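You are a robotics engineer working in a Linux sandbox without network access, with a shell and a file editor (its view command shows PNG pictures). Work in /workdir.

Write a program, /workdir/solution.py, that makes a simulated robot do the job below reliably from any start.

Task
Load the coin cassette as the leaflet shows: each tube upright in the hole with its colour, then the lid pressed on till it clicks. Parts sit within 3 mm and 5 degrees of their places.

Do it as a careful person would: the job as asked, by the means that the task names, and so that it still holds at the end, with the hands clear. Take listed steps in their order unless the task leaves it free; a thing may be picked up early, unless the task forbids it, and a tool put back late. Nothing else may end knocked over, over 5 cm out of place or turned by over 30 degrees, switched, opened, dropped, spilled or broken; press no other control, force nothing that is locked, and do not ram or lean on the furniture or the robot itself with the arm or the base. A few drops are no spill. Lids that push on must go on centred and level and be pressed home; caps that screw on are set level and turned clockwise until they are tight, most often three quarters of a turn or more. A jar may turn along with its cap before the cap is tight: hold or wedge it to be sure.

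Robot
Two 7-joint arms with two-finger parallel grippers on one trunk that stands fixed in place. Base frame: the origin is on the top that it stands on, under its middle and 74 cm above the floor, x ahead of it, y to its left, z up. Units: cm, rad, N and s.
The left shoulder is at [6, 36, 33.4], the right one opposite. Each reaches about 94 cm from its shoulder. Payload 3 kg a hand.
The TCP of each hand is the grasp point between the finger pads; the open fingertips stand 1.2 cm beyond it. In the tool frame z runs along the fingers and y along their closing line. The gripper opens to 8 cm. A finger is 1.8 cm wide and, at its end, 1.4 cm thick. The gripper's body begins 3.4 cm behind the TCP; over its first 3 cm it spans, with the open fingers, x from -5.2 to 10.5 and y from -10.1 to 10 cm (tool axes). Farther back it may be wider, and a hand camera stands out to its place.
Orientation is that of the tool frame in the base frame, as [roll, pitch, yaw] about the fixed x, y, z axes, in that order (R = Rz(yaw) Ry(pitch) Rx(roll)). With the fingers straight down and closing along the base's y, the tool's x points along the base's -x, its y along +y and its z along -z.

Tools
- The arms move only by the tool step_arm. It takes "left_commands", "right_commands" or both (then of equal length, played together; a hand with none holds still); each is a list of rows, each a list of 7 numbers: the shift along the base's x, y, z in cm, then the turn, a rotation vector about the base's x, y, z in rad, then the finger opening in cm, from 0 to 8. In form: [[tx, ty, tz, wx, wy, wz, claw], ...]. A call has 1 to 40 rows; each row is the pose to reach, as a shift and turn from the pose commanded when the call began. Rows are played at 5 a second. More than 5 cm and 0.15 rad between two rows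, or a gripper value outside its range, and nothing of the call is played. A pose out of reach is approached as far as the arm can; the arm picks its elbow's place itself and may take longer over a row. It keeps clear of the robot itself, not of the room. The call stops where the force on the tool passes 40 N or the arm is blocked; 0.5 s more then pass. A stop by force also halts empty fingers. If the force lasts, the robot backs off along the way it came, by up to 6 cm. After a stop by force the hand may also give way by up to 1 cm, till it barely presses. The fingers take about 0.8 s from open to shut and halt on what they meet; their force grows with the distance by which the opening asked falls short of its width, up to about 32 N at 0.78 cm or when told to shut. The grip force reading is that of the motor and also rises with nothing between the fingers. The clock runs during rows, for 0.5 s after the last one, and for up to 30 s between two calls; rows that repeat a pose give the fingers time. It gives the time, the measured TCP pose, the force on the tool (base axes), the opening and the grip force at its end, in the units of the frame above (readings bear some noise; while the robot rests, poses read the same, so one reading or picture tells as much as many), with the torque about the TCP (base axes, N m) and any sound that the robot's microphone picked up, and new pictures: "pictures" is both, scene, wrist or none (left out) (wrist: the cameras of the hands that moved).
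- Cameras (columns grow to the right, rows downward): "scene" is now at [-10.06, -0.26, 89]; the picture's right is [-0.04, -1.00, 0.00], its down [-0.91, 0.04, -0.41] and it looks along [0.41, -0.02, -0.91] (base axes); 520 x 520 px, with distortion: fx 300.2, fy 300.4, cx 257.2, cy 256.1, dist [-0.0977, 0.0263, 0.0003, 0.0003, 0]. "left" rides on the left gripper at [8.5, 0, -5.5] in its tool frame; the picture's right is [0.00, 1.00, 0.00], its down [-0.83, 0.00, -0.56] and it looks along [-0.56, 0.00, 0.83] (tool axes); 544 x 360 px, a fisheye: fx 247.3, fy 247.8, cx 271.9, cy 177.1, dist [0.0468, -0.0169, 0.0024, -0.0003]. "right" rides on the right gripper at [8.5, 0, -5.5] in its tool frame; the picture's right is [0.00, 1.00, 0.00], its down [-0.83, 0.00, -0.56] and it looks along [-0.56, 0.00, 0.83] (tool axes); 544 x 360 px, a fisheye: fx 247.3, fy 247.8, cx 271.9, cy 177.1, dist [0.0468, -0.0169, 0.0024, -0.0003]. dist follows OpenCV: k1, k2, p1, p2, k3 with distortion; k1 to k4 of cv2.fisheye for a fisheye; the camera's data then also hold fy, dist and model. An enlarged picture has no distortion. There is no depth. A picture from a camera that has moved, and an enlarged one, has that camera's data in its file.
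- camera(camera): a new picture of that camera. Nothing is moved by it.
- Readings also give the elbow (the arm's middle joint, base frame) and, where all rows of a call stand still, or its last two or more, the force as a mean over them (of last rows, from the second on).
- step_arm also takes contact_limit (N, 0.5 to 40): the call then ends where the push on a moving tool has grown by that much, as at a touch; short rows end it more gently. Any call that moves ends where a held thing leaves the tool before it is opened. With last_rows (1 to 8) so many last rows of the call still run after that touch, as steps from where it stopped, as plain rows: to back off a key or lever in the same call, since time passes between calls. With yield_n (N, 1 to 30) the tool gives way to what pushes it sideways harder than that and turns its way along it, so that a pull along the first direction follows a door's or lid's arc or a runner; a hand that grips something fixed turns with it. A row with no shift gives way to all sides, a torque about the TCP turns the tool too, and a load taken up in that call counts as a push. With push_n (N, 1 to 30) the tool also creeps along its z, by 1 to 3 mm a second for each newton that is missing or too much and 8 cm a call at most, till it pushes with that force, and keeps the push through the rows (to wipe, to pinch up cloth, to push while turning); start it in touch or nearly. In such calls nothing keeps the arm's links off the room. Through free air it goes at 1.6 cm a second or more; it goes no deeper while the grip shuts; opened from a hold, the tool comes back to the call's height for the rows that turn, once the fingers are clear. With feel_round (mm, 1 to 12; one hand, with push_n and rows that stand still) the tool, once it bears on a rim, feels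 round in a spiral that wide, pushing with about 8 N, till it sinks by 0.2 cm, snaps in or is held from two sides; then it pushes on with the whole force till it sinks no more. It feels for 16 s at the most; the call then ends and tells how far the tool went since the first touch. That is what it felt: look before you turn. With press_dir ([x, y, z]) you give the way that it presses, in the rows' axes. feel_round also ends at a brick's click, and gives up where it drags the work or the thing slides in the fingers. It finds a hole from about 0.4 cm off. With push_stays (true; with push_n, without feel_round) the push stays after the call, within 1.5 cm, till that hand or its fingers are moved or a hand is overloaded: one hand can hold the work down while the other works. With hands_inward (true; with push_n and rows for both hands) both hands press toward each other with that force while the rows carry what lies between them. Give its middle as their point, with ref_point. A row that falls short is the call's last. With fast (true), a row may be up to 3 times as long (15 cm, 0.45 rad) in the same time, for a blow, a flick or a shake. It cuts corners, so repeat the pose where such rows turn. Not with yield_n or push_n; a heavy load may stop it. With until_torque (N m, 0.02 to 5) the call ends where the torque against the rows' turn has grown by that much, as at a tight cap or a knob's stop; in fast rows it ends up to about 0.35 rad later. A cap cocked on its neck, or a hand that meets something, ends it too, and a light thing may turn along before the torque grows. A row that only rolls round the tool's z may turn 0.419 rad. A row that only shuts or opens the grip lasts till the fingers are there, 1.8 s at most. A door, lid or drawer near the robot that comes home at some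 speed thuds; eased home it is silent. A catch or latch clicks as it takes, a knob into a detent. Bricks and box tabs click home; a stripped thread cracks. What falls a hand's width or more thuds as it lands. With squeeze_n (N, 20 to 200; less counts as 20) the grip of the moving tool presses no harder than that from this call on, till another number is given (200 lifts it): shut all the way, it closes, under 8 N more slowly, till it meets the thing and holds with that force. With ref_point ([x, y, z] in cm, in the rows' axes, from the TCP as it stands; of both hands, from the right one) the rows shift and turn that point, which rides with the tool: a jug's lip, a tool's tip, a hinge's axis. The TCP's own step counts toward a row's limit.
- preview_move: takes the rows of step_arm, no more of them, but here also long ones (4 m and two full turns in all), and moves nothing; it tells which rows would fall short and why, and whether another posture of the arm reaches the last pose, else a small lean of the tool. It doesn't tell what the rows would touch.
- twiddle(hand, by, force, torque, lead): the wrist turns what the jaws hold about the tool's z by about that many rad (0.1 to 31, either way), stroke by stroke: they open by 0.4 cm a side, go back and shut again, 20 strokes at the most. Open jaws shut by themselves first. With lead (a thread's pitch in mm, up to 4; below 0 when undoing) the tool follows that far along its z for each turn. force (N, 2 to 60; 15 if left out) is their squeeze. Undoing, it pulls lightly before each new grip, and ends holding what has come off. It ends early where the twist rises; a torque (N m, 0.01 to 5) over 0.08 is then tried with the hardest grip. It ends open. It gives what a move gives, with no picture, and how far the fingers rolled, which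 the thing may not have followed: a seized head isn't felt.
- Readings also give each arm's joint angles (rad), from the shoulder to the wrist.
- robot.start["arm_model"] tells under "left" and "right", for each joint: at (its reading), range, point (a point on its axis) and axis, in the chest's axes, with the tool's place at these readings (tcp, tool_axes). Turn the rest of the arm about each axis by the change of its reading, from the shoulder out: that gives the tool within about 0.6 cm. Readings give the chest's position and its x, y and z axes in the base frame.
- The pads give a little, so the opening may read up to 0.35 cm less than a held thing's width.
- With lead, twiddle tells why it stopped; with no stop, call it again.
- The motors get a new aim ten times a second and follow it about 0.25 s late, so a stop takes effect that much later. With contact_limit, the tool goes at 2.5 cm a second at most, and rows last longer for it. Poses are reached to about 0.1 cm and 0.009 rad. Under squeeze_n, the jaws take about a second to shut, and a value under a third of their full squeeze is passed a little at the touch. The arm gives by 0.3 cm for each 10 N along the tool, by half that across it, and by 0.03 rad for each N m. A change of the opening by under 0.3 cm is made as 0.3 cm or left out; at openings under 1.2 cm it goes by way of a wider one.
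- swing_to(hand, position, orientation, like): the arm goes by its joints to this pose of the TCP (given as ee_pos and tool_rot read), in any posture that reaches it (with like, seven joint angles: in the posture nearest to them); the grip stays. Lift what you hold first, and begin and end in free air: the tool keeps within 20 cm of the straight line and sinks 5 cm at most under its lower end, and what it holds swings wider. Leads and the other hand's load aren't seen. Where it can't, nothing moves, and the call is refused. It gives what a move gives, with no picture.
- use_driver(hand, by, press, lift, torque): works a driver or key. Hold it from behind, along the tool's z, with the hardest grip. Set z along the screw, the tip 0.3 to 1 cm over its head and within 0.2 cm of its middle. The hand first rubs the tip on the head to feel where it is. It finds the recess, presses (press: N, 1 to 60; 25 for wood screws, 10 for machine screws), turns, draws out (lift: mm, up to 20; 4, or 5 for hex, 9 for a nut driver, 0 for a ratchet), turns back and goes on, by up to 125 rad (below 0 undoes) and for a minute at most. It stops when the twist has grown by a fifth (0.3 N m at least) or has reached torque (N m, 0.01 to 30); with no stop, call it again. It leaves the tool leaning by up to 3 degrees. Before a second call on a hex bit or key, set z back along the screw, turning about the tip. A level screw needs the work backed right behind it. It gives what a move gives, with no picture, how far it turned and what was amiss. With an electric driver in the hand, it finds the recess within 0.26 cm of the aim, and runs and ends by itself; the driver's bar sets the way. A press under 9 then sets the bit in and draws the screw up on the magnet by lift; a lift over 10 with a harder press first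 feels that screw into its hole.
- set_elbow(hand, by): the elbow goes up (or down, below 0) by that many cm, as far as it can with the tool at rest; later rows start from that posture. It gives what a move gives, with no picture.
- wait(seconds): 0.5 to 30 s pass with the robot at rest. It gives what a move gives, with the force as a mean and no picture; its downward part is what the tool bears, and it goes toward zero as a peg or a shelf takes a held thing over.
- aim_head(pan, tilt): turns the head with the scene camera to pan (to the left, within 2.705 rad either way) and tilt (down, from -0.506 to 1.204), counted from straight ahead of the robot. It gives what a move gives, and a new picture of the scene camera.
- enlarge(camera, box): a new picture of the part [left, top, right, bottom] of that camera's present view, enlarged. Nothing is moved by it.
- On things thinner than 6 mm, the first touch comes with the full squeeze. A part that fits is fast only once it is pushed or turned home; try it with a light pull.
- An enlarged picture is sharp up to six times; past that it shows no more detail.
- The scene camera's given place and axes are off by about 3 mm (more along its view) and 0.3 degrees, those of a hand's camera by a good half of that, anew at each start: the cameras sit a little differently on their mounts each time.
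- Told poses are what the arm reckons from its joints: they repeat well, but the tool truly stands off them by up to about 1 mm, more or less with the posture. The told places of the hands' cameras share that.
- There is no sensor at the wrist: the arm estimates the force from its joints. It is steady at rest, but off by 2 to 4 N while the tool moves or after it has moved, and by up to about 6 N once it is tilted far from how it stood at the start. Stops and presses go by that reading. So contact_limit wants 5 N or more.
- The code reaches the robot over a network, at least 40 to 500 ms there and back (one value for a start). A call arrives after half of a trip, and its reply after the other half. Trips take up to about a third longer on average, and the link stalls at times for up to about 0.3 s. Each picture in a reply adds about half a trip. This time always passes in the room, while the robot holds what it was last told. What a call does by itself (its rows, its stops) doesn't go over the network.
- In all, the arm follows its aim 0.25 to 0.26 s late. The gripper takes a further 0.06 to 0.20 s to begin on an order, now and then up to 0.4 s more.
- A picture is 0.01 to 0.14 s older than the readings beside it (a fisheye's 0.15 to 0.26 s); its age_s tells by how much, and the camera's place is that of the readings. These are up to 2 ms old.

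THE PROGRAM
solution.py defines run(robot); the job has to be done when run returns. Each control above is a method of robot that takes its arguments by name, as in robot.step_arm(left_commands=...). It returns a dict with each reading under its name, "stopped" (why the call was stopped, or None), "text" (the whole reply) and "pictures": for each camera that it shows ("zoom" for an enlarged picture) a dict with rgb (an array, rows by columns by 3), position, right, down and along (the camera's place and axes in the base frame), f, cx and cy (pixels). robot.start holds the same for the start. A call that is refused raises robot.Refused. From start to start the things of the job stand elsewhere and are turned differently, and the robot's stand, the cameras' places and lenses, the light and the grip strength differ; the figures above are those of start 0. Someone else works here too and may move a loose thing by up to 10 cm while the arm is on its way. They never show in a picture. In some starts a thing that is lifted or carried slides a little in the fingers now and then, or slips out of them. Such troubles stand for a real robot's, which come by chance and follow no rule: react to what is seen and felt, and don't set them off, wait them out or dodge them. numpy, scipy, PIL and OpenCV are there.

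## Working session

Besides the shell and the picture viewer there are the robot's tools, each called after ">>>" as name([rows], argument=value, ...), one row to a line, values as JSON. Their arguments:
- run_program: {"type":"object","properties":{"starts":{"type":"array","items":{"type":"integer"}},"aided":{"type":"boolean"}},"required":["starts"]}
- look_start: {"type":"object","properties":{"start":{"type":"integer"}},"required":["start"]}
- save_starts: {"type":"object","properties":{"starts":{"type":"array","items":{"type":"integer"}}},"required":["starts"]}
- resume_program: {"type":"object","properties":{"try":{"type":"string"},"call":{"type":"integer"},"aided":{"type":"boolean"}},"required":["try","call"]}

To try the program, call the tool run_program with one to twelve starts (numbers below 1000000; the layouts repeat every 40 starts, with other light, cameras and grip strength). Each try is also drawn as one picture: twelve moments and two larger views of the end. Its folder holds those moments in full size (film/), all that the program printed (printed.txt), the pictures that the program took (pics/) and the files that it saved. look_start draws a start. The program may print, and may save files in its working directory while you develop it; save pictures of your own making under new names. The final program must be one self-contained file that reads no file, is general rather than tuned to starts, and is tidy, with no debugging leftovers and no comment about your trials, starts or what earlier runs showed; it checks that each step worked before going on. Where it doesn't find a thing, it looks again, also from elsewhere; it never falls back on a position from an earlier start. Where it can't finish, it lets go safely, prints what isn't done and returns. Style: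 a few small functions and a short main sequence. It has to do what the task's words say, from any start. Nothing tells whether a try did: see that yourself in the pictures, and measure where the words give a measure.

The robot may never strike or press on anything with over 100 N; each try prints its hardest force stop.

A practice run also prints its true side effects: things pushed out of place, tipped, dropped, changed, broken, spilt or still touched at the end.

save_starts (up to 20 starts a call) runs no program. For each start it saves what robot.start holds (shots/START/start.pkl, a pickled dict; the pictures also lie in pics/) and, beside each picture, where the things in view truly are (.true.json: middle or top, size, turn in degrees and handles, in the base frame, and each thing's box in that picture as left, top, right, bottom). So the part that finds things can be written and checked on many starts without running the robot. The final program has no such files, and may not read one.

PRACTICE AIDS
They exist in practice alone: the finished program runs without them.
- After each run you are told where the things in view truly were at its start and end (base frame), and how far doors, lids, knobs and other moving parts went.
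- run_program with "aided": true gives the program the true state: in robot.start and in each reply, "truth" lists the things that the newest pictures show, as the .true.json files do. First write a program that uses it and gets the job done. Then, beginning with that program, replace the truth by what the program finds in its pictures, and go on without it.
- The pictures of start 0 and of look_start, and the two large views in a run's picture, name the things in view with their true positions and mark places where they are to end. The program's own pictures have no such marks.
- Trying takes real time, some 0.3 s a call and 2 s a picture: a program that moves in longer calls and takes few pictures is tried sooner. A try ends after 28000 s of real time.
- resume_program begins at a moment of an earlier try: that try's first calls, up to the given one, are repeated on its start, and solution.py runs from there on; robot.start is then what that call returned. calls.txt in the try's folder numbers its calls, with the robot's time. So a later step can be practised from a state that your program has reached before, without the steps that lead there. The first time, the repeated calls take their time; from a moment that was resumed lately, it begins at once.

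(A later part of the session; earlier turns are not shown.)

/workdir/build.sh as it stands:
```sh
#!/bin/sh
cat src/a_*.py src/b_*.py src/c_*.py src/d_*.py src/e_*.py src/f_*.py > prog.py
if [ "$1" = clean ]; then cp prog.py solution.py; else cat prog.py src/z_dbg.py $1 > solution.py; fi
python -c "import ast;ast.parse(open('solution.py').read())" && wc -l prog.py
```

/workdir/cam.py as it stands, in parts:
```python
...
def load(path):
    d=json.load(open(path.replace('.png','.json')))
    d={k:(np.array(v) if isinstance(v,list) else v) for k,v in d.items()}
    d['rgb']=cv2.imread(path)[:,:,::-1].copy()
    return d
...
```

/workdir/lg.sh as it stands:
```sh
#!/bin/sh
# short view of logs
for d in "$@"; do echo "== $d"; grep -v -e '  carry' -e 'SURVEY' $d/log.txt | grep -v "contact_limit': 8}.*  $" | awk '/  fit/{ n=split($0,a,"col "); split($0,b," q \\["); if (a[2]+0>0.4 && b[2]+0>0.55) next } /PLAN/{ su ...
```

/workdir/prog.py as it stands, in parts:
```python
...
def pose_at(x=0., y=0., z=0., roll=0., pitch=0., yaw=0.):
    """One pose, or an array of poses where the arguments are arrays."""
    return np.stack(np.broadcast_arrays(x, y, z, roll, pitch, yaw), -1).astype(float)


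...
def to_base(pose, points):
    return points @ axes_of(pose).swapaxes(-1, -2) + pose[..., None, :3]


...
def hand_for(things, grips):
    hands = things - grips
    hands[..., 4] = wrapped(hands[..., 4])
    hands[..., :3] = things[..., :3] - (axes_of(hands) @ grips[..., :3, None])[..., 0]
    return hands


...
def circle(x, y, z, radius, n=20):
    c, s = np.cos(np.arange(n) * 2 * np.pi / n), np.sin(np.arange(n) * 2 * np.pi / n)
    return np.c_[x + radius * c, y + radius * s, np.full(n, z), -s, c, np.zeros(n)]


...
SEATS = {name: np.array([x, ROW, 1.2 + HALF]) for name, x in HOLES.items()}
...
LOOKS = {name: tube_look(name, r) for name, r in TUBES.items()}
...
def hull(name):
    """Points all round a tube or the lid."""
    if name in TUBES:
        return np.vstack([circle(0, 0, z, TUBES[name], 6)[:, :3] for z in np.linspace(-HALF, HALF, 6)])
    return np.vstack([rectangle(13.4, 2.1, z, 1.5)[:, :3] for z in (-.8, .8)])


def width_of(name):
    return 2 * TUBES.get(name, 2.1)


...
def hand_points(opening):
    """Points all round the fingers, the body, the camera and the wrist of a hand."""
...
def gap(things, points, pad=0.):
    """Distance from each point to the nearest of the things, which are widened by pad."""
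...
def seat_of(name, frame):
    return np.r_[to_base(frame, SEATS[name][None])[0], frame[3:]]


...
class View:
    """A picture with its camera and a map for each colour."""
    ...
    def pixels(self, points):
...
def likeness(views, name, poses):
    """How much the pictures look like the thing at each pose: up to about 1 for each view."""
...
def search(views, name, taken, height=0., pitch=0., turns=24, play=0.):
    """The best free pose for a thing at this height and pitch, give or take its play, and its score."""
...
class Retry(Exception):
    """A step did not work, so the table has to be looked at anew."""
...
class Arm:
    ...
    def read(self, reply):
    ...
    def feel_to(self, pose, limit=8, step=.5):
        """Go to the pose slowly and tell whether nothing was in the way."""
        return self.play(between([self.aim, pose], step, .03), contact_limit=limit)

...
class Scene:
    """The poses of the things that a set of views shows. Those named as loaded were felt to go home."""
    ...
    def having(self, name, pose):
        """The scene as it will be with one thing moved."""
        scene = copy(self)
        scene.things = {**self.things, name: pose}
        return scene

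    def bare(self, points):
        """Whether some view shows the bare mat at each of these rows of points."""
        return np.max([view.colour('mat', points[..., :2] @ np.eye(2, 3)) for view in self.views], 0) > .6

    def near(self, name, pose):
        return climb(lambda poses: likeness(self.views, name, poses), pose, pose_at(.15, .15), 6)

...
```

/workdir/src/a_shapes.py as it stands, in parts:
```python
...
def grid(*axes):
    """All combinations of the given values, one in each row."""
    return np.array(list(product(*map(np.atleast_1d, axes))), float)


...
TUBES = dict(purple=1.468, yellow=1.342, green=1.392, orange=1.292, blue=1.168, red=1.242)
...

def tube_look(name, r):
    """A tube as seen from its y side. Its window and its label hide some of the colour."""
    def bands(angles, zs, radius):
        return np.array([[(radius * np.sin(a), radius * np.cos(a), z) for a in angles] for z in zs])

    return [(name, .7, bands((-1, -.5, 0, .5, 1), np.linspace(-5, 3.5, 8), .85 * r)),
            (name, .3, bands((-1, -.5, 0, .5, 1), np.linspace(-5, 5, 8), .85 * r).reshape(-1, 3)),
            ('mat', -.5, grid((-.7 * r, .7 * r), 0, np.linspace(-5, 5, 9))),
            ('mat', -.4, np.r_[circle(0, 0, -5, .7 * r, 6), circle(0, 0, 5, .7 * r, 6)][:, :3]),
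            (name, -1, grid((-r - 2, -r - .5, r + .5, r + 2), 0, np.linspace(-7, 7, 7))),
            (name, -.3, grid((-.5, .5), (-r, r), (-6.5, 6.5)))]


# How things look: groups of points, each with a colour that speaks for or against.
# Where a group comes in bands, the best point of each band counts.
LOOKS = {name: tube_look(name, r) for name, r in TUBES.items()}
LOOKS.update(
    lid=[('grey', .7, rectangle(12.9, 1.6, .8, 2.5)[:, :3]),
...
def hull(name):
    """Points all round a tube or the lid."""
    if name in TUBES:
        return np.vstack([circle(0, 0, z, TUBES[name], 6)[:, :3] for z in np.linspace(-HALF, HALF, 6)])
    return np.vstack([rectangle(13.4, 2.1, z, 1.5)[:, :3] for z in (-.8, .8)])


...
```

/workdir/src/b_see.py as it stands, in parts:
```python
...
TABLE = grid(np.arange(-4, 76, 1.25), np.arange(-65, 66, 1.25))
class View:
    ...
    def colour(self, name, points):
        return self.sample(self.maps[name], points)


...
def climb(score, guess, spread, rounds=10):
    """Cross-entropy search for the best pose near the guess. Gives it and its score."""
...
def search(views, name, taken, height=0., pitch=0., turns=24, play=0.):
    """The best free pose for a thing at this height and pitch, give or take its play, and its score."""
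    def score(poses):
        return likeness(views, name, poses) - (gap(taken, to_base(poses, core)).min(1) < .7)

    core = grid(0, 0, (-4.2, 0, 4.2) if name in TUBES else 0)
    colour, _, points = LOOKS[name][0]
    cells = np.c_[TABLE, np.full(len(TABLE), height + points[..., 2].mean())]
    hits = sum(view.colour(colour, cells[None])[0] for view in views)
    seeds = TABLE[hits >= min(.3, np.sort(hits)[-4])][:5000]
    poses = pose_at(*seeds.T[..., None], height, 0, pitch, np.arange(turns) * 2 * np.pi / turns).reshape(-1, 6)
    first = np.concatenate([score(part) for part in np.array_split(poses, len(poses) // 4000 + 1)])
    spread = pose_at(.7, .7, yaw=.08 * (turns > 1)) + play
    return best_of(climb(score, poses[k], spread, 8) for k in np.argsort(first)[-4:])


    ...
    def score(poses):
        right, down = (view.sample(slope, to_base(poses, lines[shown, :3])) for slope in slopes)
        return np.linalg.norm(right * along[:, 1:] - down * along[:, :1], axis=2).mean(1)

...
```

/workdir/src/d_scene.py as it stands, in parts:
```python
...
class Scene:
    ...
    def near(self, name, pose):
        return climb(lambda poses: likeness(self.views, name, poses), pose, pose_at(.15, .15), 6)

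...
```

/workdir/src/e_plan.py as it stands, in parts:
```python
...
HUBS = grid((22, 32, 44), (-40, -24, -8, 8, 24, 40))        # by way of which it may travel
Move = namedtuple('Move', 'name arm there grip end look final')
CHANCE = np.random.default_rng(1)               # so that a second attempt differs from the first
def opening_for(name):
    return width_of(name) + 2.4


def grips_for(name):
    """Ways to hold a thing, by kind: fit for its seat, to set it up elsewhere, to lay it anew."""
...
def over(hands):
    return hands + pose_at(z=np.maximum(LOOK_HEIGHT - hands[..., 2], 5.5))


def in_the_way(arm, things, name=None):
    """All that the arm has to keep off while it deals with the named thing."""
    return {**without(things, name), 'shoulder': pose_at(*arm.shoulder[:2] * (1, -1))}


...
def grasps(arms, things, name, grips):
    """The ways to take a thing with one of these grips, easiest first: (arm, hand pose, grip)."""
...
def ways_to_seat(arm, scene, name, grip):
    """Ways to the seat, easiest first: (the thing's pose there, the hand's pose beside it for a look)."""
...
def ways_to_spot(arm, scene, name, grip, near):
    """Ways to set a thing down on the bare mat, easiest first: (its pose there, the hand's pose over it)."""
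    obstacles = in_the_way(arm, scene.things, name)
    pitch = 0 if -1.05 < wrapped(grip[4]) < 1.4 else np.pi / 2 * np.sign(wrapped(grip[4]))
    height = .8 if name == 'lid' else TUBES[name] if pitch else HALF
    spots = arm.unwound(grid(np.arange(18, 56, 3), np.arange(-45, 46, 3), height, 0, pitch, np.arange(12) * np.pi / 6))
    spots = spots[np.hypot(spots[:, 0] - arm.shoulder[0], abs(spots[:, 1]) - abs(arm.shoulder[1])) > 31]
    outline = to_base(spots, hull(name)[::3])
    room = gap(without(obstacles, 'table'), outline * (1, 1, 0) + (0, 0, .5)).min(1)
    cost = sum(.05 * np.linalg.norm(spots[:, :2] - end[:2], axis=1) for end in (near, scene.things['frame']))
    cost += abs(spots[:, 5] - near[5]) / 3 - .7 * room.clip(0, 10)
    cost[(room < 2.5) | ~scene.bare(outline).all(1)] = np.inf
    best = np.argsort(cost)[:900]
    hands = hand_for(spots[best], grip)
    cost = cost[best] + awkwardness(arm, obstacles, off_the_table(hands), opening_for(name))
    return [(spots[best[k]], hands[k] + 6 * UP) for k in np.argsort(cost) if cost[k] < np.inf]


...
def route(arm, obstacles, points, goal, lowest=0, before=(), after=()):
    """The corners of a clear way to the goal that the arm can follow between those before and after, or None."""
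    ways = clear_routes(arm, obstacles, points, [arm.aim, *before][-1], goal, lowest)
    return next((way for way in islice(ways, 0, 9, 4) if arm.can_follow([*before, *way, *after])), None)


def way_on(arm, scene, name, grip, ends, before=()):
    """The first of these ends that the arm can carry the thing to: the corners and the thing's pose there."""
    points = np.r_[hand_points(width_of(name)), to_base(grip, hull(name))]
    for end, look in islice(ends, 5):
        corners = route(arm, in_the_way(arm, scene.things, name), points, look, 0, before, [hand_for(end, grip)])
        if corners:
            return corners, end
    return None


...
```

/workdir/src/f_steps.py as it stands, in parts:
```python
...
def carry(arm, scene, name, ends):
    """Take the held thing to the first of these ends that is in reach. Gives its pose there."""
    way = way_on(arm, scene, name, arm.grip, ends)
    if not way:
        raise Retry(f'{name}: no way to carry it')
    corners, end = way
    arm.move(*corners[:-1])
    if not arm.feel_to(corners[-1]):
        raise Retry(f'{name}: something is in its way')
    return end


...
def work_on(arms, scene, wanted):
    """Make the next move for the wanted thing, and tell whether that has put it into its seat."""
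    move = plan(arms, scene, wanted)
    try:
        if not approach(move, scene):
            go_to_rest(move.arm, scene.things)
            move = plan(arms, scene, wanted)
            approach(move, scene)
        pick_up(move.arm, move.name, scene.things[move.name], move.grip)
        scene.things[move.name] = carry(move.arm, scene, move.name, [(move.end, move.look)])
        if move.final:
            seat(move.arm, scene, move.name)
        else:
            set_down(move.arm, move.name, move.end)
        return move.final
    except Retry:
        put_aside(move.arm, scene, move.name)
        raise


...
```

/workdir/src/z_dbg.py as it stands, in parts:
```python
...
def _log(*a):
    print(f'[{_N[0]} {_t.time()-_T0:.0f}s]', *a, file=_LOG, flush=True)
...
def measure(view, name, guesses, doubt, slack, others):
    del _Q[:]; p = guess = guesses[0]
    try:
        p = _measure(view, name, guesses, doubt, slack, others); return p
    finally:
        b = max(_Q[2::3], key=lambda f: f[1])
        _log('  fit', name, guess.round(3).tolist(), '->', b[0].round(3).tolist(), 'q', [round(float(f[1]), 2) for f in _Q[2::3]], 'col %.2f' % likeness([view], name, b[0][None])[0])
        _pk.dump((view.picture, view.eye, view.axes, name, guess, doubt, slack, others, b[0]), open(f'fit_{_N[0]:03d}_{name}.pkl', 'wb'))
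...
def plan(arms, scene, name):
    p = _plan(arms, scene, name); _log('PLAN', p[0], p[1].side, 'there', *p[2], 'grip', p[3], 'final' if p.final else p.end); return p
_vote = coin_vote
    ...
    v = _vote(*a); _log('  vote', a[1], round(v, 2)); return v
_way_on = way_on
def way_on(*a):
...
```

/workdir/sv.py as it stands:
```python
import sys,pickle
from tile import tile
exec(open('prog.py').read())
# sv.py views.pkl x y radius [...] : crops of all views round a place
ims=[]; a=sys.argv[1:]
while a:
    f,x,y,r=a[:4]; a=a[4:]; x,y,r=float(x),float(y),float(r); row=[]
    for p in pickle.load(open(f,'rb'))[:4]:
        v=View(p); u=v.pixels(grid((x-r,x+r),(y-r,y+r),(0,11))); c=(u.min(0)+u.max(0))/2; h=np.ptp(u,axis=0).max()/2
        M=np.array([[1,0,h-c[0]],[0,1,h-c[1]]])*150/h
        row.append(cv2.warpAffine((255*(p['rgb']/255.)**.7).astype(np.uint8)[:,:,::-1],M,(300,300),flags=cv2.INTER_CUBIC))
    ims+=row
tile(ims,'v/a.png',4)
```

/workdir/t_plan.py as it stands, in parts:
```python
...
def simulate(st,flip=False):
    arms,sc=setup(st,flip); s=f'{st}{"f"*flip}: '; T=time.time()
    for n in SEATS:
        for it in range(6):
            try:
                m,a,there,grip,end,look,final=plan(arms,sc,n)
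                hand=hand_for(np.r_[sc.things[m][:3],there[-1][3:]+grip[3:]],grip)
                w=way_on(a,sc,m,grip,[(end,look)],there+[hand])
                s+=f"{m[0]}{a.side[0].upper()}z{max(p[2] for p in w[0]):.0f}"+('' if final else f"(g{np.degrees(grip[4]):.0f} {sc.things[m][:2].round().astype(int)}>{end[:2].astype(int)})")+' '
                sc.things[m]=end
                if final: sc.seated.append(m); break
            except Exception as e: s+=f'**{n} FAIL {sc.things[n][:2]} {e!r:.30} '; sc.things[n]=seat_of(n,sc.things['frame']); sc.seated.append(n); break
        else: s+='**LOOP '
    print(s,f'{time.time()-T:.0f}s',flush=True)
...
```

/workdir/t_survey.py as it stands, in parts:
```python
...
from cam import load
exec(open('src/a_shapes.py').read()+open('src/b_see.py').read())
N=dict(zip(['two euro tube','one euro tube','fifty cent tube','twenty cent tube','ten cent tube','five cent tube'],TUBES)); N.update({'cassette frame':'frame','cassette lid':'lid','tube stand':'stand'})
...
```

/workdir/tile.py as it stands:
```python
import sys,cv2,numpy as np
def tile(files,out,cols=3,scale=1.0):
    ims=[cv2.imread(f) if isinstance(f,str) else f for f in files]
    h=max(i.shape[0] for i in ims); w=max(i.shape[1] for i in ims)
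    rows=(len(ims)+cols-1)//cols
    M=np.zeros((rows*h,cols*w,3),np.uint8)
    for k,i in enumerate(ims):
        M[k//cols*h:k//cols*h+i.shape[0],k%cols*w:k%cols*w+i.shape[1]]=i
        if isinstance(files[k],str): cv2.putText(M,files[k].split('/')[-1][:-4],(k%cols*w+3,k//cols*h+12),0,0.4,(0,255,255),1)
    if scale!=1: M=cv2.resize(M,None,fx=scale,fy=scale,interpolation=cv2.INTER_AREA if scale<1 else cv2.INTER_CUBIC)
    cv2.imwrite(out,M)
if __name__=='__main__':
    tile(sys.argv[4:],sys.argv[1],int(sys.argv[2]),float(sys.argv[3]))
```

View /workdir/v/a.png

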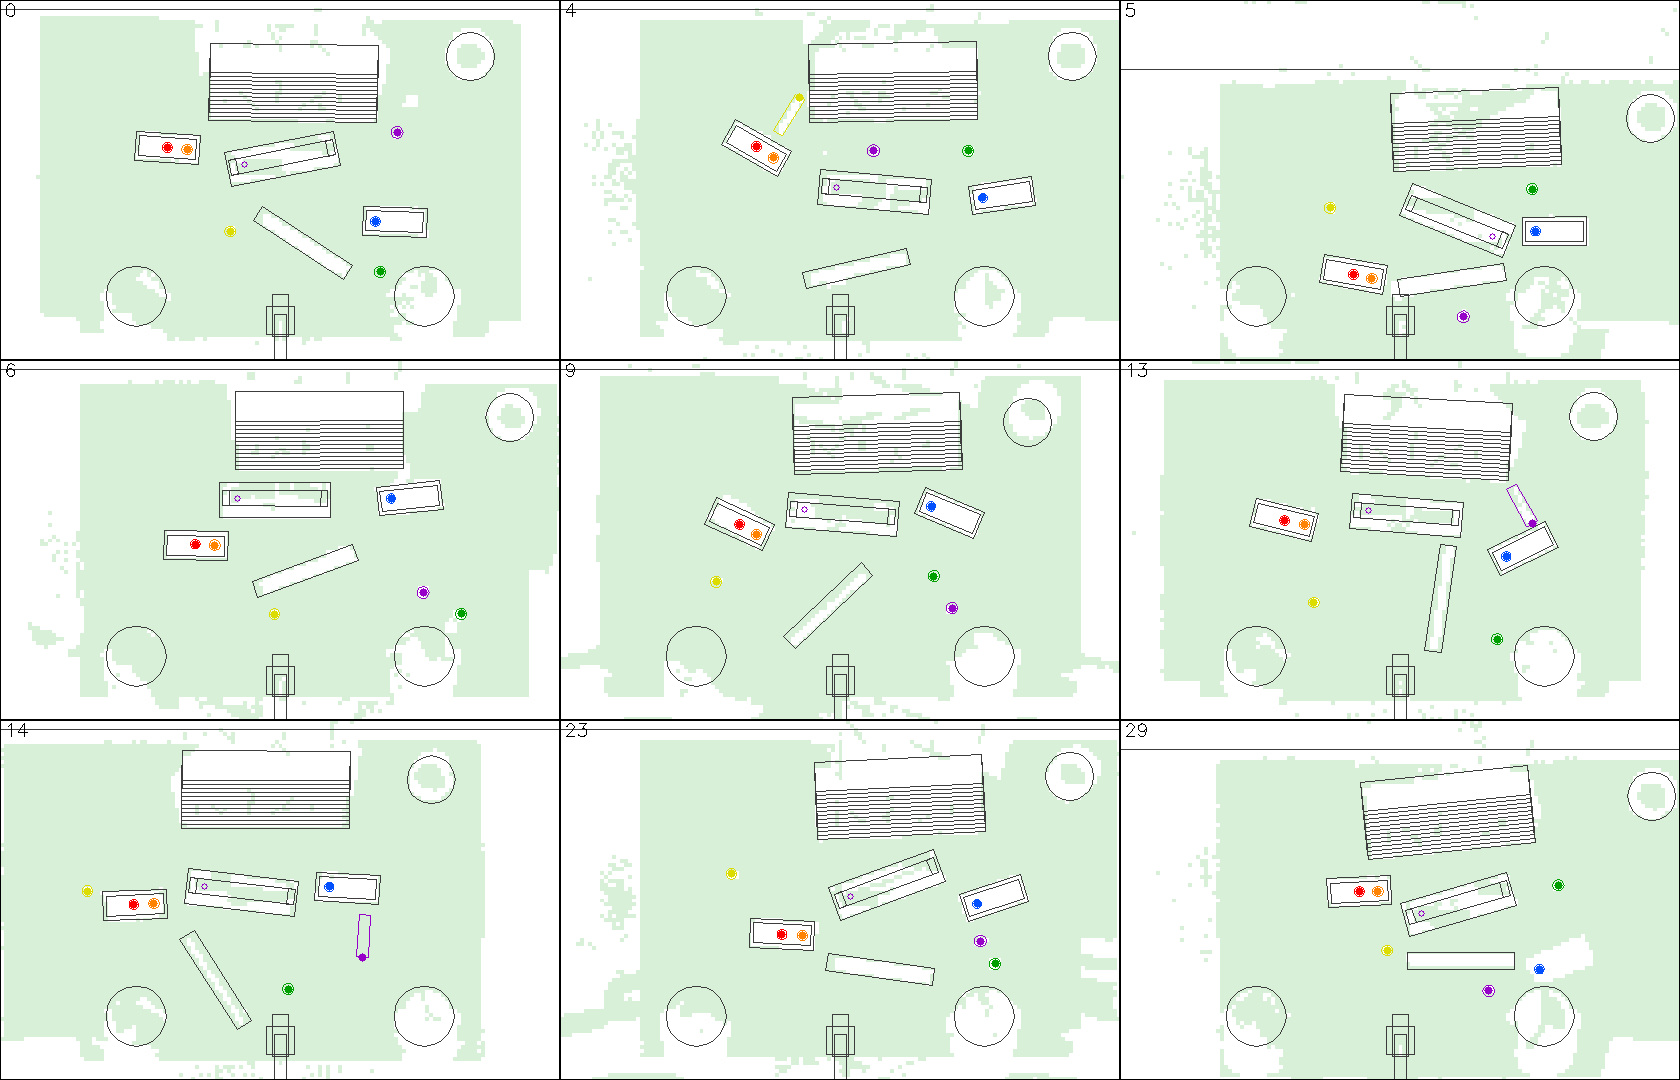

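```bash
cd /workdir && cat > sub.py <<'E'
def sub(f,a,b):
    f='src/'+f; s=open(f).read(); assert s.count(a)==1,(f,a,s.count(a)); open(f,'w').write(s.replace(a,b))
def between(f,a,b,new):
    f='src/'+f; s=open(f).read(); i=s.index(a); j=s.index(b,i) if b else len(s); open(f,'w').write(s[:i]+new+s[j:])
E
python - <<'E'
from sub import *
f='e_plan.py'
sub(f,"'name arm there grip end look final'","'name arm there grip onward end final'")
sub(f,"""    cost[(room < 2.5) | ~scene.bare(outline).all(1)] = np.inf
""","""    cost -= 6 * scene.bare(spots[:, None, :3] + circle(0, 0, 0, 13, 12)[:, :3]).mean(1)
    cost[(room < 2.5) | ~scene.bare(outline).all(1)] = np.inf
""")
between(f,'def way_on(',None,'''def ways_on(arm, scene, name, grip, ends, before=()):
    """Those of the first ends that the arm can carry the thing to: (the corners of the way, its pose there)."""
    points = np.r_[hand_points(width_of(name)), to_base(grip, hull(name))]
    for end, look in islice(ends, 5):
        corners = route(arm, in_the_way(arm, scene.things, name), points, look, 0, before, [hand_for(end, grip)])
        if corners:
            yield corners, end


def moves_for(takers, scene, name, kind, tries):
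    """The moves that bring a thing nearer to its seat with this kind of grip, by the arms that may use it."""
    def helps(spot):
        return any(any(moves_for(takers, scene.having(name, spot), name, better, 3)) for better in range(kind))

    found = grasps(takers[kind], scene.things, name, grips_for(name)[kind])
    for arm, hand, grip in (found[:6] + found[6::3])[:tries]:
        there = route(arm, in_the_way(arm, scene.things), hand_points(opening_for(name)), over(hand), 18, (), [hand])
        if there:
            ends = ways_to_seat(arm, scene, name, grip) if kind == 0 else (
                way for way in ways_to_spot(arm, scene, name, grip, hand)[:120:4] if helps(way[0]))
            for onward, end in islice(ways_on(arm, scene, name, grip, ends, there + [hand]), 2):
                yield Move(name, arm, there, grip, onward, end, kind == 0)


def best_move(arms, scene, name, kinds):
    """Of the easiest moves for a thing, the one that lifts it least, or None."""
    upright = grips_for(name)[0][0]
    seaters = [arm for arm in arms if any(ways_on(arm, scene, name, upright, ways_to_seat(arm, scene, name, upright)))]
    for kind in kinds if seaters else ():
        moves = list(islice(moves_for([seaters, arms, arms], scene, name, kind, 24), 6))
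        if moves:
            return min(moves, key=lambda move: max(20, *(corner[2] for corner in move.onward)))
    return None


def plan(arms, scene, wanted):
    """The next move for the wanted thing, or else for one that may be in its way."""
    def distance(name):
        return np.linalg.norm((scene.things[name] - scene.things[wanted])[:2])

    for name in ('frame', wanted):
        if name not in scene.things:
            raise Retry(f'{name}: not to be seen')
    loose = [name for name in SEATS if name in scene.things and name not in scene.seated and distance(name) < 20]
    for name in sorted(loose, key=distance):
        move = best_move(arms, scene, name, (0, 1, 2) if name == wanted else (1, 2))
        if move:
            return move
    raise Retry(f'{wanted}: no way to reach it')
''')
f='f_steps.py'
sub(f,"""    way = way_on(arm, scene, name, arm.grip, ends)
    if not way:
        raise Retry(f'{name}: no way to carry it')
    corners, end = way
    arm.move(*corners[:-1])
    if not arm.feel_to(corners[-1]):
        raise Retry(f'{name}: something is in its way')
    return end
""","""    for corners, end in ways_on(arm, scene, name, arm.grip, ends):
        arm.move(*corners[:-1])
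        if not arm.feel_to(corners[-1]):
            raise Retry(f'{name}: something is in its way')
        return end
    raise Retry(f'{name}: no way to carry it')
""")
sub(f,"[(move.end, move.look)]","[(move.end, move.onward[-1])]")
between('z_dbg.py','_way_on = way_on','_ri = ','')
sub('z_dbg.py',"'grip', p[3], 'final'","'grip', p[3], 'top %.0f' % max(c[2] for c in p.onward), 'final'")
sub('z_dbg.py',"return p\n_vote","_log('  carry', *p.onward); return p\n_vote")
s=open('t_plan.py').read()
s=s.replace("m,a,there,grip,end,look,final=plan","m,a,there,grip,onward,end,final=plan").replace("                w=way_on(a,sc,m,grip,[(end,look)],there+[hand])\n","").replace("for p in w[0]","for p in onward")
open('t_plan.py','w').write(s)
E
./build.sh && export OMP_NUM_THREADS=1 && (timeout 560 python t_plan.py 0 2 4 5 6 7 9 11 > v/p1.txt 2>&1 & timeout 560 python t_plan.py 13 14 15 23 24 25 27 29 > v/p2.txt 2>&1; wait; cat v/p1.txt v/p2.txt | grep -e 'z[234][1-9]' -e FAIL -e LOOP -e rror)
cat > t_scene.py <<'E'
import sys,pickle,time
exec(open('prog.py').read())
k0=Scene.keep
def keep(s,n,p,sc,l): print(f'{n} {sc:.2f} ({p[0]:.1f},{p[1]:.1f},{p[2]:.1f} p{np.degrees(p[4]):.0f} y{np.degrees(p[5]):.0f})',end='; '); k0(s,n,p,sc,l)
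Scene.keep=keep
for f in sys.argv[1:]:
    T=time.time(); Scene([View(p) for p in pickle.load(open(f,'rb'))],[]); print(f'{time.time()-T:.0f}s')
E
timeout 300 python t_scene.py $(ls runs/016_start13/views* | tail -1) runs/016_start14/views_650.pkl $(ls runs/016_start24/views* | tail -1) $(ls runs/016_start14/views* | head -1)
```

```text
991 prog.py
2: pRz23 yRz15 gRz23 oRz18 bLz15 rRz15 lLz20  8s
4: pRz15 rLz15(g0 [43 21]>[54 36]) oLz15(g15 [41 17]>[39 39]) yLz18(g-90 [51 13]>[21 -3]) yLz32(g-55 [21 -3]>[27 12]) yRz15 gRz15 oLz18 bLz15 rLz15 lLz8(g-15 [13 -4]>[18 -6]) lLz20  40s
5: pLz18 yRz14(g0 [28 17]>[30 15]) yLz18 gLz15 oRz15(g0 [10  7]>[30 12]) oLz18 bRz23(g65 [ 22 -34]>[30 12]) bRz23 rRz15 lLz20  25s
7: pRz18(g75 [ 20 -33]>[48 33]) pLz15 yLz15 gRz18(g0 [ 42 -38]>[36 -3]) gLz15 oLz15 bLz23 rLz15 lLz8(g30 [24 12]>[24  3]) lLz20  18s
9: pLz18(g-40 [ 18 -28]>[ 36 -45]) pRz18 yLz15(g75 [25 31]>[54 27]) yLz23 gLz15 oRz15 bRz15 rRz15 lRz20  13s
14: pLz23(g75 [ 26 -21]>[ 48 -33]) pRz15 yLz18 gLz15 oRz15 bRz15 rRz15 lRz20  8s
24: pRz23 yRz23(g-55 [ 8 12]>[36 24]) yRz15 gRz15 oRz15 bLz18 rRz22 lLz20  8s
24f: pRz23 yRz15(g120 [ 8 12]>[39 21]) yLz15(g75 [39 21]>[48 21]) yLz15 gRz15 oRz15 bLz18 rRz22 lLz20  21s
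29: pRz23(g65 [ 12 -22]>[48 27]) pLz23 yRz15 gRz18 oLz15 bRz14(g75 [ 18 -35]>[ 39 -45]) bRz18 rLz15 lLz20  19s
frame 4.71 (41.2,-1.7,0.0 p0 y265); leaflet 3.56 (51.0,-6.5,0.0 p0 y-4); tape 0.22 (34.6,-29.1,0.0 p0 y0); stand 1 2.28 (33.3,-30.7,0.0 p0 y297); stand 2 1.96 (40.0,28.9,0.0 p0 y79); purple 2.56 (31.3,20.3,1.5 p90 y115); yellow 2.23 (26.2,29.1,1.3 p90 y94); green 1.84 (10.3,-24.2,5.2 p0 y0); orange 1.94 (39.3,24.3,6.0 p0 y0); blue 2.00 (31.0,-26.8,6.0 p0 y0); red 1.41 (40.2,29.1,6.0 p0 y0); lid 3.01 (20.5,-10.2,0.8 p0 y171); 15s
frame 3.48 (36.6,9.7,0.0 p0 y263); leaflet 3.48 (53.3,4.1,0.0 p0 y1); tape 0.47 (62.9,-28.9,0.0 p0 y0); stand 1 2.45 (33.7,36.2,0.0 p0 y93); stand 2 2.07 (37.7,-17.1,0.0 p0 y267); purple 0.81 (52.8,10.9,10.6 p38 y186); yellow 1.06 (35.5,15.1,8.6 p30 y196); green 0.99 (34.2,10.2,10.0 p29 y204); orange 0.71 (34.3,35.9,3.5 p-91 y270); blue 1.50 (62.0,-37.3,1.2 p90 y90); red inf (35.8,0.3,6.5 p0 y263); lid inf (37.0,9.7,12.7 p0 y263); 31s
frame 3.46 (37.8,-7.1,0.0 p0 y268); leaflet 3.42 (52.4,-10.6,0.0 p0 y-1); tape 0.10 (40.6,-29.4,0.0 p0 y0); stand 1 2.89 (22.3,7.6,0.0 p0 y274); stand 2 1.89 (22.3,7.6,0.0 p0 y274); purple 1.49 (36.8,2.6,6.0 p18 y350); yellow 2.47 (54.9,24.1,1.3 p-90 y2); green 2.34 (47.8,-19.3,5.2 p0 y0); orange 2.96 (18.0,2.2,3.0 p111 y171); blue 1.40 (36.6,-27.4,5.2 p0 y0); red 1.92 (33.2,24.6,5.2 p0 y0); lid 2.47 (15.1,-14.7,0.8 p0 y39); 22s
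frame 3.79 (36.7,9.7,0.0 p0 y263); leaflet 3.46 (53.3,4.1,0.0 p0 y1); tape 0.47 (62.9,-28.9,0.0 p0 y0); stand 1 2.51 (33.8,36.4,0.0 p0 y273); stand 2 2.21 (37.8,-17.2,0.0 p0 y266); purple 2.33 (26.1,-21.3,1.5 p90 y175); yellow 2.47 (37.5,48.8,5.2 p0 y0); green 1.10 (12.6,-1.6,5.2 p0 y0); orange 1.45 (34.2,31.7,6.0 p0 y0); blue 2.47 (38.3,-12.4,6.0 p0 y0); red 1.45 (33.9,36.6,6.0 p0 y0); lid 2.86 (14.9,16.0,0.8 p0 y32); 21s
```

```bash
cd /workdir && export OMP_NUM_THREADS=1 && python - <<'E'
import json,glob
for s in (0,28,29):
    for f in glob.glob(f'shots/{s}/pics/*scene.true.json'):
        d=json.load(open(f)); d=d if isinstance(d,list) else d.get('things',d)
        for t in d:
            if 'tape' in t['name']: print(s,t)
E
cat > t_tape.py <<'E'
import sys,pickle,glob
exec(open('prog.py').read())
np.set_printoptions(precision=2,suppress=True,linewidth=200)
from tile import tile
ims=[]
for d in sys.argv[1:]:
    V=[View(p) for p in pickle.load(open(sorted(glob.glob(d+'/views_*'))[0],'rb'))]
    p,s=search(V,'tape',{},turns=1); print(d,p[:2],round(s,2),[round(float(likeness([v],'tape',p[None])[0]),2) for v in V])
    v=V[1]; im=v.picture['rgb'][...,::-1].copy(); m=np.uint8(v.maps['blue']*255)
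    for c,w,pts in LOOKS['tape']:
        for u in v.pixels(to_base(p,pts)): cv2.circle(im,tuple(map(int,u)),1,(0,0,255) if w>0 else (255,255,255),-1)
    ims.append(np.vstack([im[:150],cv2.cvtColor(m[:150],cv2.COLOR_GRAY2BGR)]))
tile(ims,'v/a.png',3)
E
timeout 200 python t_tape.py runs/016_start*
```

```text
0 {'name': 'masking tape', 'centre': [65.8, -48.0, 1.3], 'size': [11.2, 11.2, 2.5], 'yaw': -90.0, 'tilt': 0, 'foot_top_z': [0.0, 2.5], 'box': [356, 150, 388, 177]}
28 {'name': 'masking tape', 'centre': [65.8, -58.0, 1.3], 'size': [11.2, 11.2, 2.5], 'yaw': -90.0, 'tilt': 0, 'foot_top_z': [0.0, 2.5], 'box': [344, 132, 372, 158]}
29 {'name': 'masking tape', 'centre': [60.8, -63.0, 1.3], 'size': [11.2, 11.2, 2.5], 'yaw': -90.0, 'tilt': 0, 'foot_top_z': [0.0, 2.5], 'box': [322, 152, 350, 177]}
runs/016_start13 [37.38 -3.06] 0.25 [0.14, 0.15, -0.04, 0.0]
runs/016_start14 [ 56.03 -35.72] 0.32 [0.0, 0.0, 0.23, 0.09]
runs/016_start24 [ 39.37 -12.55] 0.34 [0.13, 0.12, 0.06, 0.03]
runs/016_start25 [ 33.89 -14.74] 0.34 [0.13, 0.12, 0.0, 0.09]
runs/016_start4 [ 28.46 -17.89] 0.14 [0.1, 0.1, 0.0, -0.07]
```

View /workdir/v/a.png

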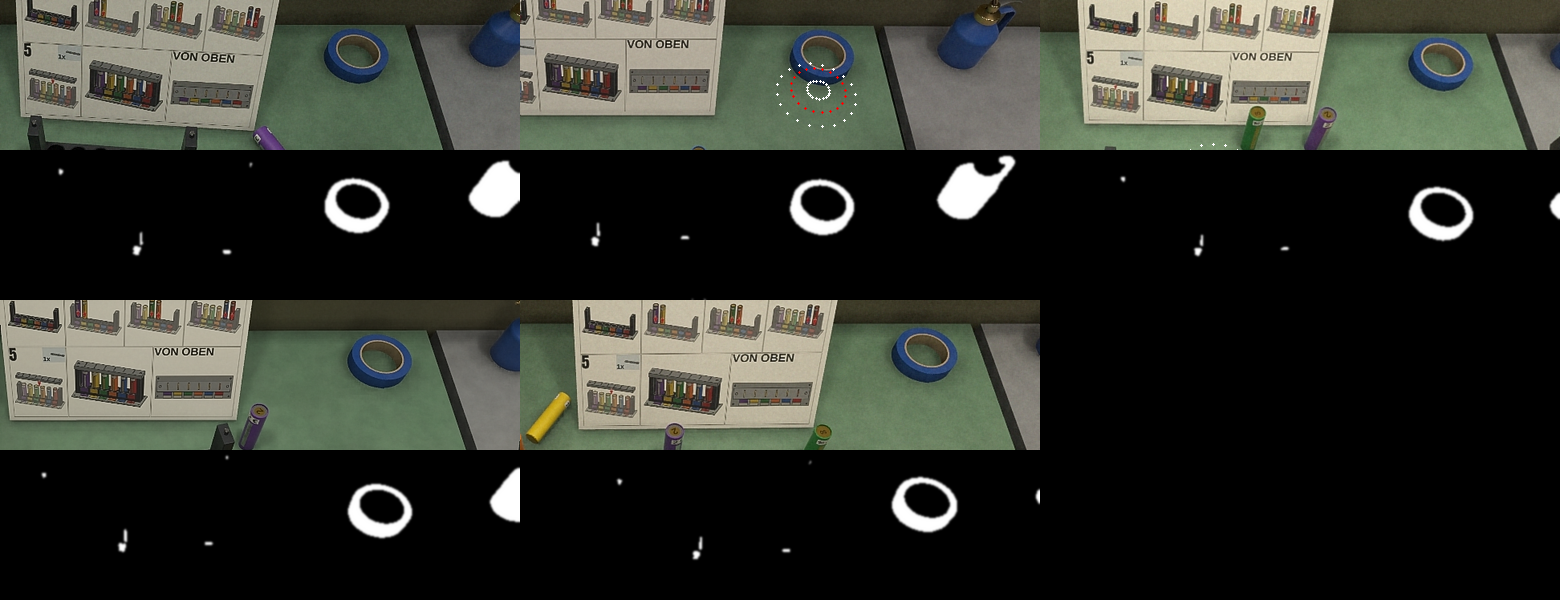

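```bash
cd /workdir && export OMP_NUM_THREADS=1 && python - <<'E'
from sub import *
sub('b_see.py',"seeds = TABLE[hits >= min(.3, np.sort(hits)[-4])][:5000]","seeds = TABLE[hits >= min(.3, np.sort(hits)[-4])][:5000] if turns > 1 else TABLE")
sub('b_see.py',"- (gap(taken, to_base(poses, core)).min(1) < .7)","- 5 * (gap(taken, to_base(poses, core)).min(1) < .7)")
E
./build.sh; timeout 200 python t_tape.py runs/016_start* | cut -c1-100
cat > t_seat.py <<'E'
import sys,pickle,glob,re
exec(open('prog.py').read())
np.set_printoptions(precision=2,suppress=True,linewidth=200)
S={};N={}
for d in sys.argv[1:]:
    L={int(m.group(1)):l for l in open(d+'/log.txt') if (m:=re.match(r'\[(\d+) \d+s\] SURVEY',l))}
    for f in sorted(glob.glob(d+'/views_*'))[::2]:
        l=L[int(re.search(r'views_(\d+)',f).group(1))]; seated=re.findall(r"'(\w+)'",l)
        sc=Scene.__new__(Scene); sc.views=[View(p) for p in pickle.load(open(f,'rb'))][:4]
        x,y,a=map(float,re.search(r'frame \S+ \((\S+),(\S+),\S+ p0 y(\S+)\)',l).groups())
        for n in SEATS:
            s=sc.near(n,seat_of(n,pose_at(x,y,yaw=np.radians(a))))[1]
            (S if n in seated else N).setdefault((n,'lid' in seated and n!='lid'),[]).append(s)
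for k in S: print('seated',k,len(S[k]),np.percentile(S[k],(0,10,50,100)))
for k in N: print('not',k,len(N[k]),np.percentile(N[k],(50,90,100)))
E
timeout 400 python t_seat.py runs/016_start* runs/013_start{2,11}
```

```text
991 prog.py
runs/016_start13 [ 65.85 -48.73] 1.09 [0.0, 0.94, 0.0, 0.15]
runs/016_start14 [ 64.98 -37.87] 1.81 [0.0, 0.96, 0.36, 0.49]
runs/016_start24 [ 65.15 -57.45] 1.16 [0.0, 0.95, 0.21, 0.0]
runs/016_start25 [ 65.58 -53.61] 1.3 [0.0, 0.94, 0.36, 0.0]
runs/016_start4 [ 66.24 -57.88] 0.93 [0.0, 0.94, -0.01, 0.0]
seated ('purple', False) 28 [0.18 0.22 1.2  1.54]
seated ('yellow', False) 18 [0.62 0.68 0.99 2.04]
seated ('green', False) 14 [0.72 0.8  0.97 1.36]
seated ('orange', False) 12 [0.47 0.52 0.93 1.72]
seated ('blue', False) 8 [0.98 1.03 1.2  1.81]
seated ('red', False) 4 [1.02 1.02 1.05 1.42]
seated ('purple', True) 1 [-0.02 -0.02 -0.02 -0.02]
seated ('yellow', True) 1 [0.77 0.77 0.77 0.77]
seated ('green', True) 1 [0.8 0.8 0.8 0.8]
seated ('orange', True) 1 [0.04 0.04 0.04 0.04]
seated ('red', True) 1 [0.86 0.86 0.86 0.86]
seated ('lid', False) 1 [2.84 2.84 2.84 2.84]
not ('purple', False) 18 [-0.73  0.17  0.21]
not ('yellow', False) 28 [-0.86 -0.06  0.05]
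not ('green', False) 32 [-1.02 -0.41 -0.29]
not ('orange', False) 34 [-0.73 -0.63 -0.4 ]
not ('blue', False) 38 [-0.79  0.13  0.23]
not ('red', False) 42 [-0.95 -0.47  0.41]
not ('lid', False) 46 [0.19 0.46 0.61]
not ('blue', True) 1 [0.88 0.88 0.88]
```

```bash
cd /workdir && export OMP_NUM_THREADS=1 && ls runs/016_start24/views* | tr '\n' ' '; timeout 100 python sv.py $(ls runs/016_start24/views* | tail -1) 37 0 8 $(ls runs/016_start24/views* | tail -1) 20 4 11; W=150 ./lg.sh runs/016_start24 | grep -v -e vote -e preview | head -40
```

```text
runs/016_start24/views_013.pkl runs/016_start24/views_033.pkl runs/016_start24/views_055.pkl runs/016_start24/views_082.pkl runs/016_start24/views_110.pkl runs/016_start24/views_141.pkl runs/016_start24/views_169.pkl runs/016_start24/views_191.pkl runs/016_start24/views_218.pkl runs/016_start24/views_245.pkl runs/016_start24/views_282.pkl runs/016_start24/views_309.pkl runs/016_start24/views_336.pkl runs/016_start24/views_356.pkl runs/016_start24/views_378.pkl runs/016_start24/views_407.pkl runs/016_start24/views_436.pkl == runs/016_start24
[17 48s] PLAN purple right grip [ 0.    0.   -3.05  0.    0.    0.  ] final
[26 61s]   step right {} [45.34, -27.29, 23.04] F [2.1, -0.9, 0.8] w 0.0 stopped in row 4 (right hand): the held thing left the tool; the commanded po
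[26 61s] RETRY the right hand did not get where it was sent
[37 88s] PLAN purple right grip [-2.6   0.   -0.93  0.    1.31  0.  ] [ 45.   -39.     5.25   0.     0.     2.09]
[46 102s]   step right {} [49.25, -46.87, 11.4] F [2.5, -0.2, -0.5] w 0.0 stopped in row 15 (right hand): the held thing left the tool; the commanded 
[46 102s] RETRY the right hand did not get where it was sent
[60 133s] PLAN purple right grip [-0.    0.   -0.03  0.    1.57  0.  ] [ 48.   -39.     1.47   0.     1.57   3.14]
[73 154s]   step right {'contact_limit': 6} [47.42, -39.0, 1.57] F [0.5, -0.7, -2.9] w 2.89 stopped in row 15 (right hand): the force on the tool chan
[86 187s] PLAN purple right grip [-2.6   0.   -0.93  0.    1.31  0.  ] [ 42.   -39.     5.25   0.     0.     2.09]
[97 209s]   fit purple [-2.598, 0.0, -0.928, 0.0, 1.309, 0.0] -> [-2.79, -0.003, -1.141, 0.001, 1.298, 0.0] q [0.33, 0.71, 0.59, 0.59] col -0.17
[99 214s]   step right {'contact_limit': 6} [42.1, -39.28, 8.5] F [1.2, -0.4, -3.1] w 2.85 stopped in row 16 (right hand): the force on the tool chang
[114 247s] PLAN purple right grip [ 0.    0.   -3.05  0.    0.    0.  ] final
[146 323s] PLAN yellow left grip [ 1.51  0.   -1.39  0.    2.09  0.  ] [39.   24.    1.34  0.    1.57  2.62]
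[160 351s]   step left {'contact_limit': 6} [40.7, 23.11, 2.0] F [0.8, -1.2, -0.6] w 2.62 stopped in row 15 (left hand): the force on the tool changed
[173 386s] PLAN yellow right grip [-2.57 -0.   -1.05  0.    1.31  0.  ] [36.   33.    5.25  0.    0.    2.62]
[182 403s]   step right {} [36.34, 25.87, 9.57] F [0.0, -0.6, 0.7] w 0.0 stopped in row 4 (right hand): the held thing left the tool; the commanded po
[182 403s] RETRY the right hand did not get where it was sent
[195 433s] PLAN yellow right grip [-2.57  0.   -1.05  0.    1.31  0.  ] [36.   33.    5.25  0.    0.    2.62]
[208 461s]   step right {'contact_limit': 6} [36.58, 32.75, 8.32] F [3.5, -0.5, -3.6] w 2.62 stopped in row 18 (right hand): the force on the tool cha
[222 492s] PLAN yellow left grip [-0.22  0.   -0.39  0.    2.09  0.  ] [36.   30.    1.34  0.    1.57  2.62]
[235 517s]   step left {'contact_limit': 6} [36.2, 29.96, 1.92] F [-1.1, -2.3, 4.3] w 2.62  
[249 550s] PLAN yellow left grip [-2.31  0.   -1.55  0.    1.13  0.  ] [42.   30.    5.25  0.    0.    1.05]
[260 565s] PLAN yellow left grip [-0.22 -0.   -0.39  0.    2.09  0.  ] [36.   33.    1.34  0.    1.57  2.62]
[273 589s]   step left {'contact_limit': 6} [36.08, 32.92, 2.17] F [0.9, -0.1, 0.1] w 2.62  
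[287 618s] PLAN yellow left grip [-0.22  0.   -0.39  0.    2.09  0.  ] [39.   36.    1.34  0.    1.57  2.09]
[300 644s]   step left {'contact_limit': 6} [39.0, 35.93, 2.21] F [-0.1, 0.0, 0.0] w 2.62  
[313 670s] PLAN yellow left grip [-2.57  0.   -1.05  0.    1.31  0.  ] [39.   39.    5.25  0.    0.    2.09]
[324 691s]   fit yellow [-2.566, 0.0, -1.05, 0.0, 1.309, 0.0] -> [-2.76, 0.028, -0.96, -0.006, 1.311, 0.0] q [0.53, 0.64, 0.58, 0.52] col -0.14
[326 698s]   step left {'contact_limit': 6} [39.16, 38.87, 8.18] F [-2.2, -0.9, 0.7] w 2.62 stopped in row 18 (left hand): the force on the tool chang
[340 726s] PLAN yellow left grip [ 0.    0.   -3.05  0.    0.    0.  ] final
[348 737s]   step left {} [39.18, 39.29, 14.03] F [1.0, -1.5, -0.7] w 0.0 stopped in row 5 (left hand): the held thing left the tool; the commanded po
[348 737s] RETRY the left hand did not get where it was sent
[360 762s] PLAN yellow left grip [ 0.    0.   -3.05  0.    0.    0.  ] final
[369 776s]   step left {} [31.54, -0.65, 17.95] F [0.6, 0.5, 1.8] w 0.0 stopped in row 23 (left hand): the held thing left the tool; the commanded pos
[369 776s] RETRY the left hand did not get where it was sent
[384 805s] PLAN red right grip [ 0.    0.   -2.75  0.    0.    0.  ] [33.   24.    5.25  0.    0.    6.28]
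[397 827s]   step right {'contact_limit': 6} [32.91, 24.04, 8.11] F [0.3, -0.6, -1.5] w 2.47  
[411 861s] PLAN yellow left grip [ 2.    0.   -0.16  0.    1.57  0.  ] [51.   24.    1.34  0.    1.57  3.14]
[422 879s] RETRY yellow: not where it was expected
```

View /workdir/v/a.png

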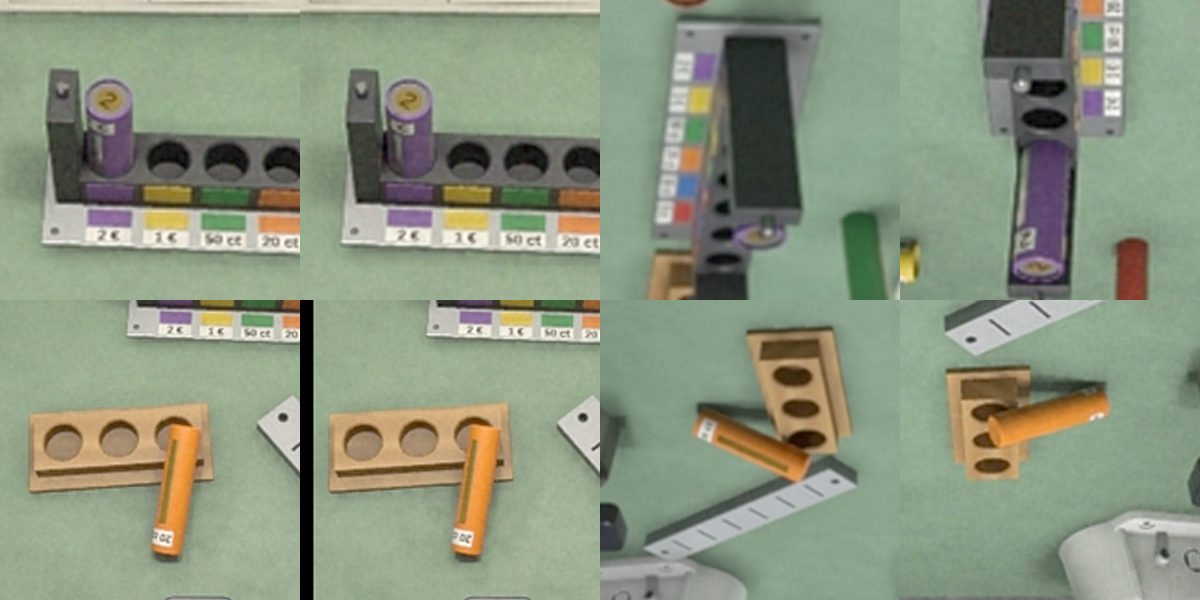

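```bash
cd /workdir && export OMP_NUM_THREADS=1 && python - <<'E'
from sub import *
between('a_shapes.py','def tube_look(','# How things look','''def tube_look(name, r, foot):
    """A tube as seen from its y side, from this z up. Its window and its label hide some of the colour."""
    def bands(top):
        return np.array([[(.85 * r * np.sin(a), .85 * r * np.cos(a), z) for a in (-1, -.5, 0, .5, 1)]
                         for z in np.linspace(foot, top, 8)])

    ends = (-1, 1) if foot < -4 else (1,)
    return [(name, .7, bands(3.5)),
            (name, .3, bands(5).reshape(-1, 3)),
            ('mat', -.5, grid((-.7 * r, .7 * r), 0, np.linspace(foot, 5, 9))),
            ('mat', -.4, np.vstack([circle(0, 0, 5 * end, .7 * r, 6)[:, :3] for end in ends])),
            (name, -1, grid((-r - 2, -r - .5, r + .5, r + 2), 0, np.linspace(-7 if foot < -4 else 0, 7, 7))),
            (name, -.3, grid((-.5, .5), (-r, r), 6.5 * np.array(ends)))]


''')
sub('a_shapes.py',"""LOOKS = {name: tube_look(name, r) for name, r in TUBES.items()}
""","""LOOKS = {name + where: tube_look(name, r, foot) for name, r in TUBES.items() for where, foot in (('', -5), (' sunk', -2))}
""")
sub('b_see.py',"""        if name in TUBES:
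            side""","""        if name.split()[0] in TUBES:
            side""")
sub('d_scene.py',"""        return climb(lambda poses: likeness(self.views, name, poses), pose, pose_at(.15, .15), 6)""",
"""        \"\"\"The best pose close to a hole or a seat, and its score.\"\"\"
        look = name if name == 'lid' else name + ' sunk'
        return climb(lambda poses: likeness(self.views, look, poses), pose, pose_at(.2, .2), 6)""")
E
./build.sh; timeout 400 python t_seat.py runs/016_start* runs/013_start{2,11}
```

```text
995 prog.py
seated ('purple', False) 28 [0.42 0.48 1.74 2.2 ]
seated ('yellow', False) 18 [0.96 1.06 1.78 2.74]
seated ('green', False) 14 [1.36 1.41 2.05 2.47]
seated ('orange', False) 12 [1.22 1.27 1.63 2.1 ]
seated ('blue', False) 8 [1.69 1.82 2.02 2.47]
seated ('red', False) 4 [1.28 1.3  1.4  2.09]
seated ('purple', True) 1 [0.19 0.19 0.19 0.19]
seated ('yellow', True) 1 [1.28 1.28 1.28 1.28]
seated ('green', True) 1 [1.56 1.56 1.56 1.56]
seated ('orange', True) 1 [-0.04 -0.04 -0.04 -0.04]
seated ('red', True) 1 [0.97 0.97 0.97 0.97]
seated ('lid', False) 1 [2.85 2.85 2.85 2.85]
not ('purple', False) 18 [-0.06  1.46  1.48]
not ('yellow', False) 28 [-0.69  0.67  0.97]
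not ('green', False) 32 [-0.09  0.42  0.56]
not ('orange', False) 34 [-1.45 -0.05  0.69]
not ('blue', False) 38 [-0.7   0.14  0.74]
not ('red', False) 42 [-0.79  0.08  0.9 ]
not ('lid', False) 46 [0.25 0.51 0.61]
not ('blue', True) 1 [1.07 1.07 1.07]
```

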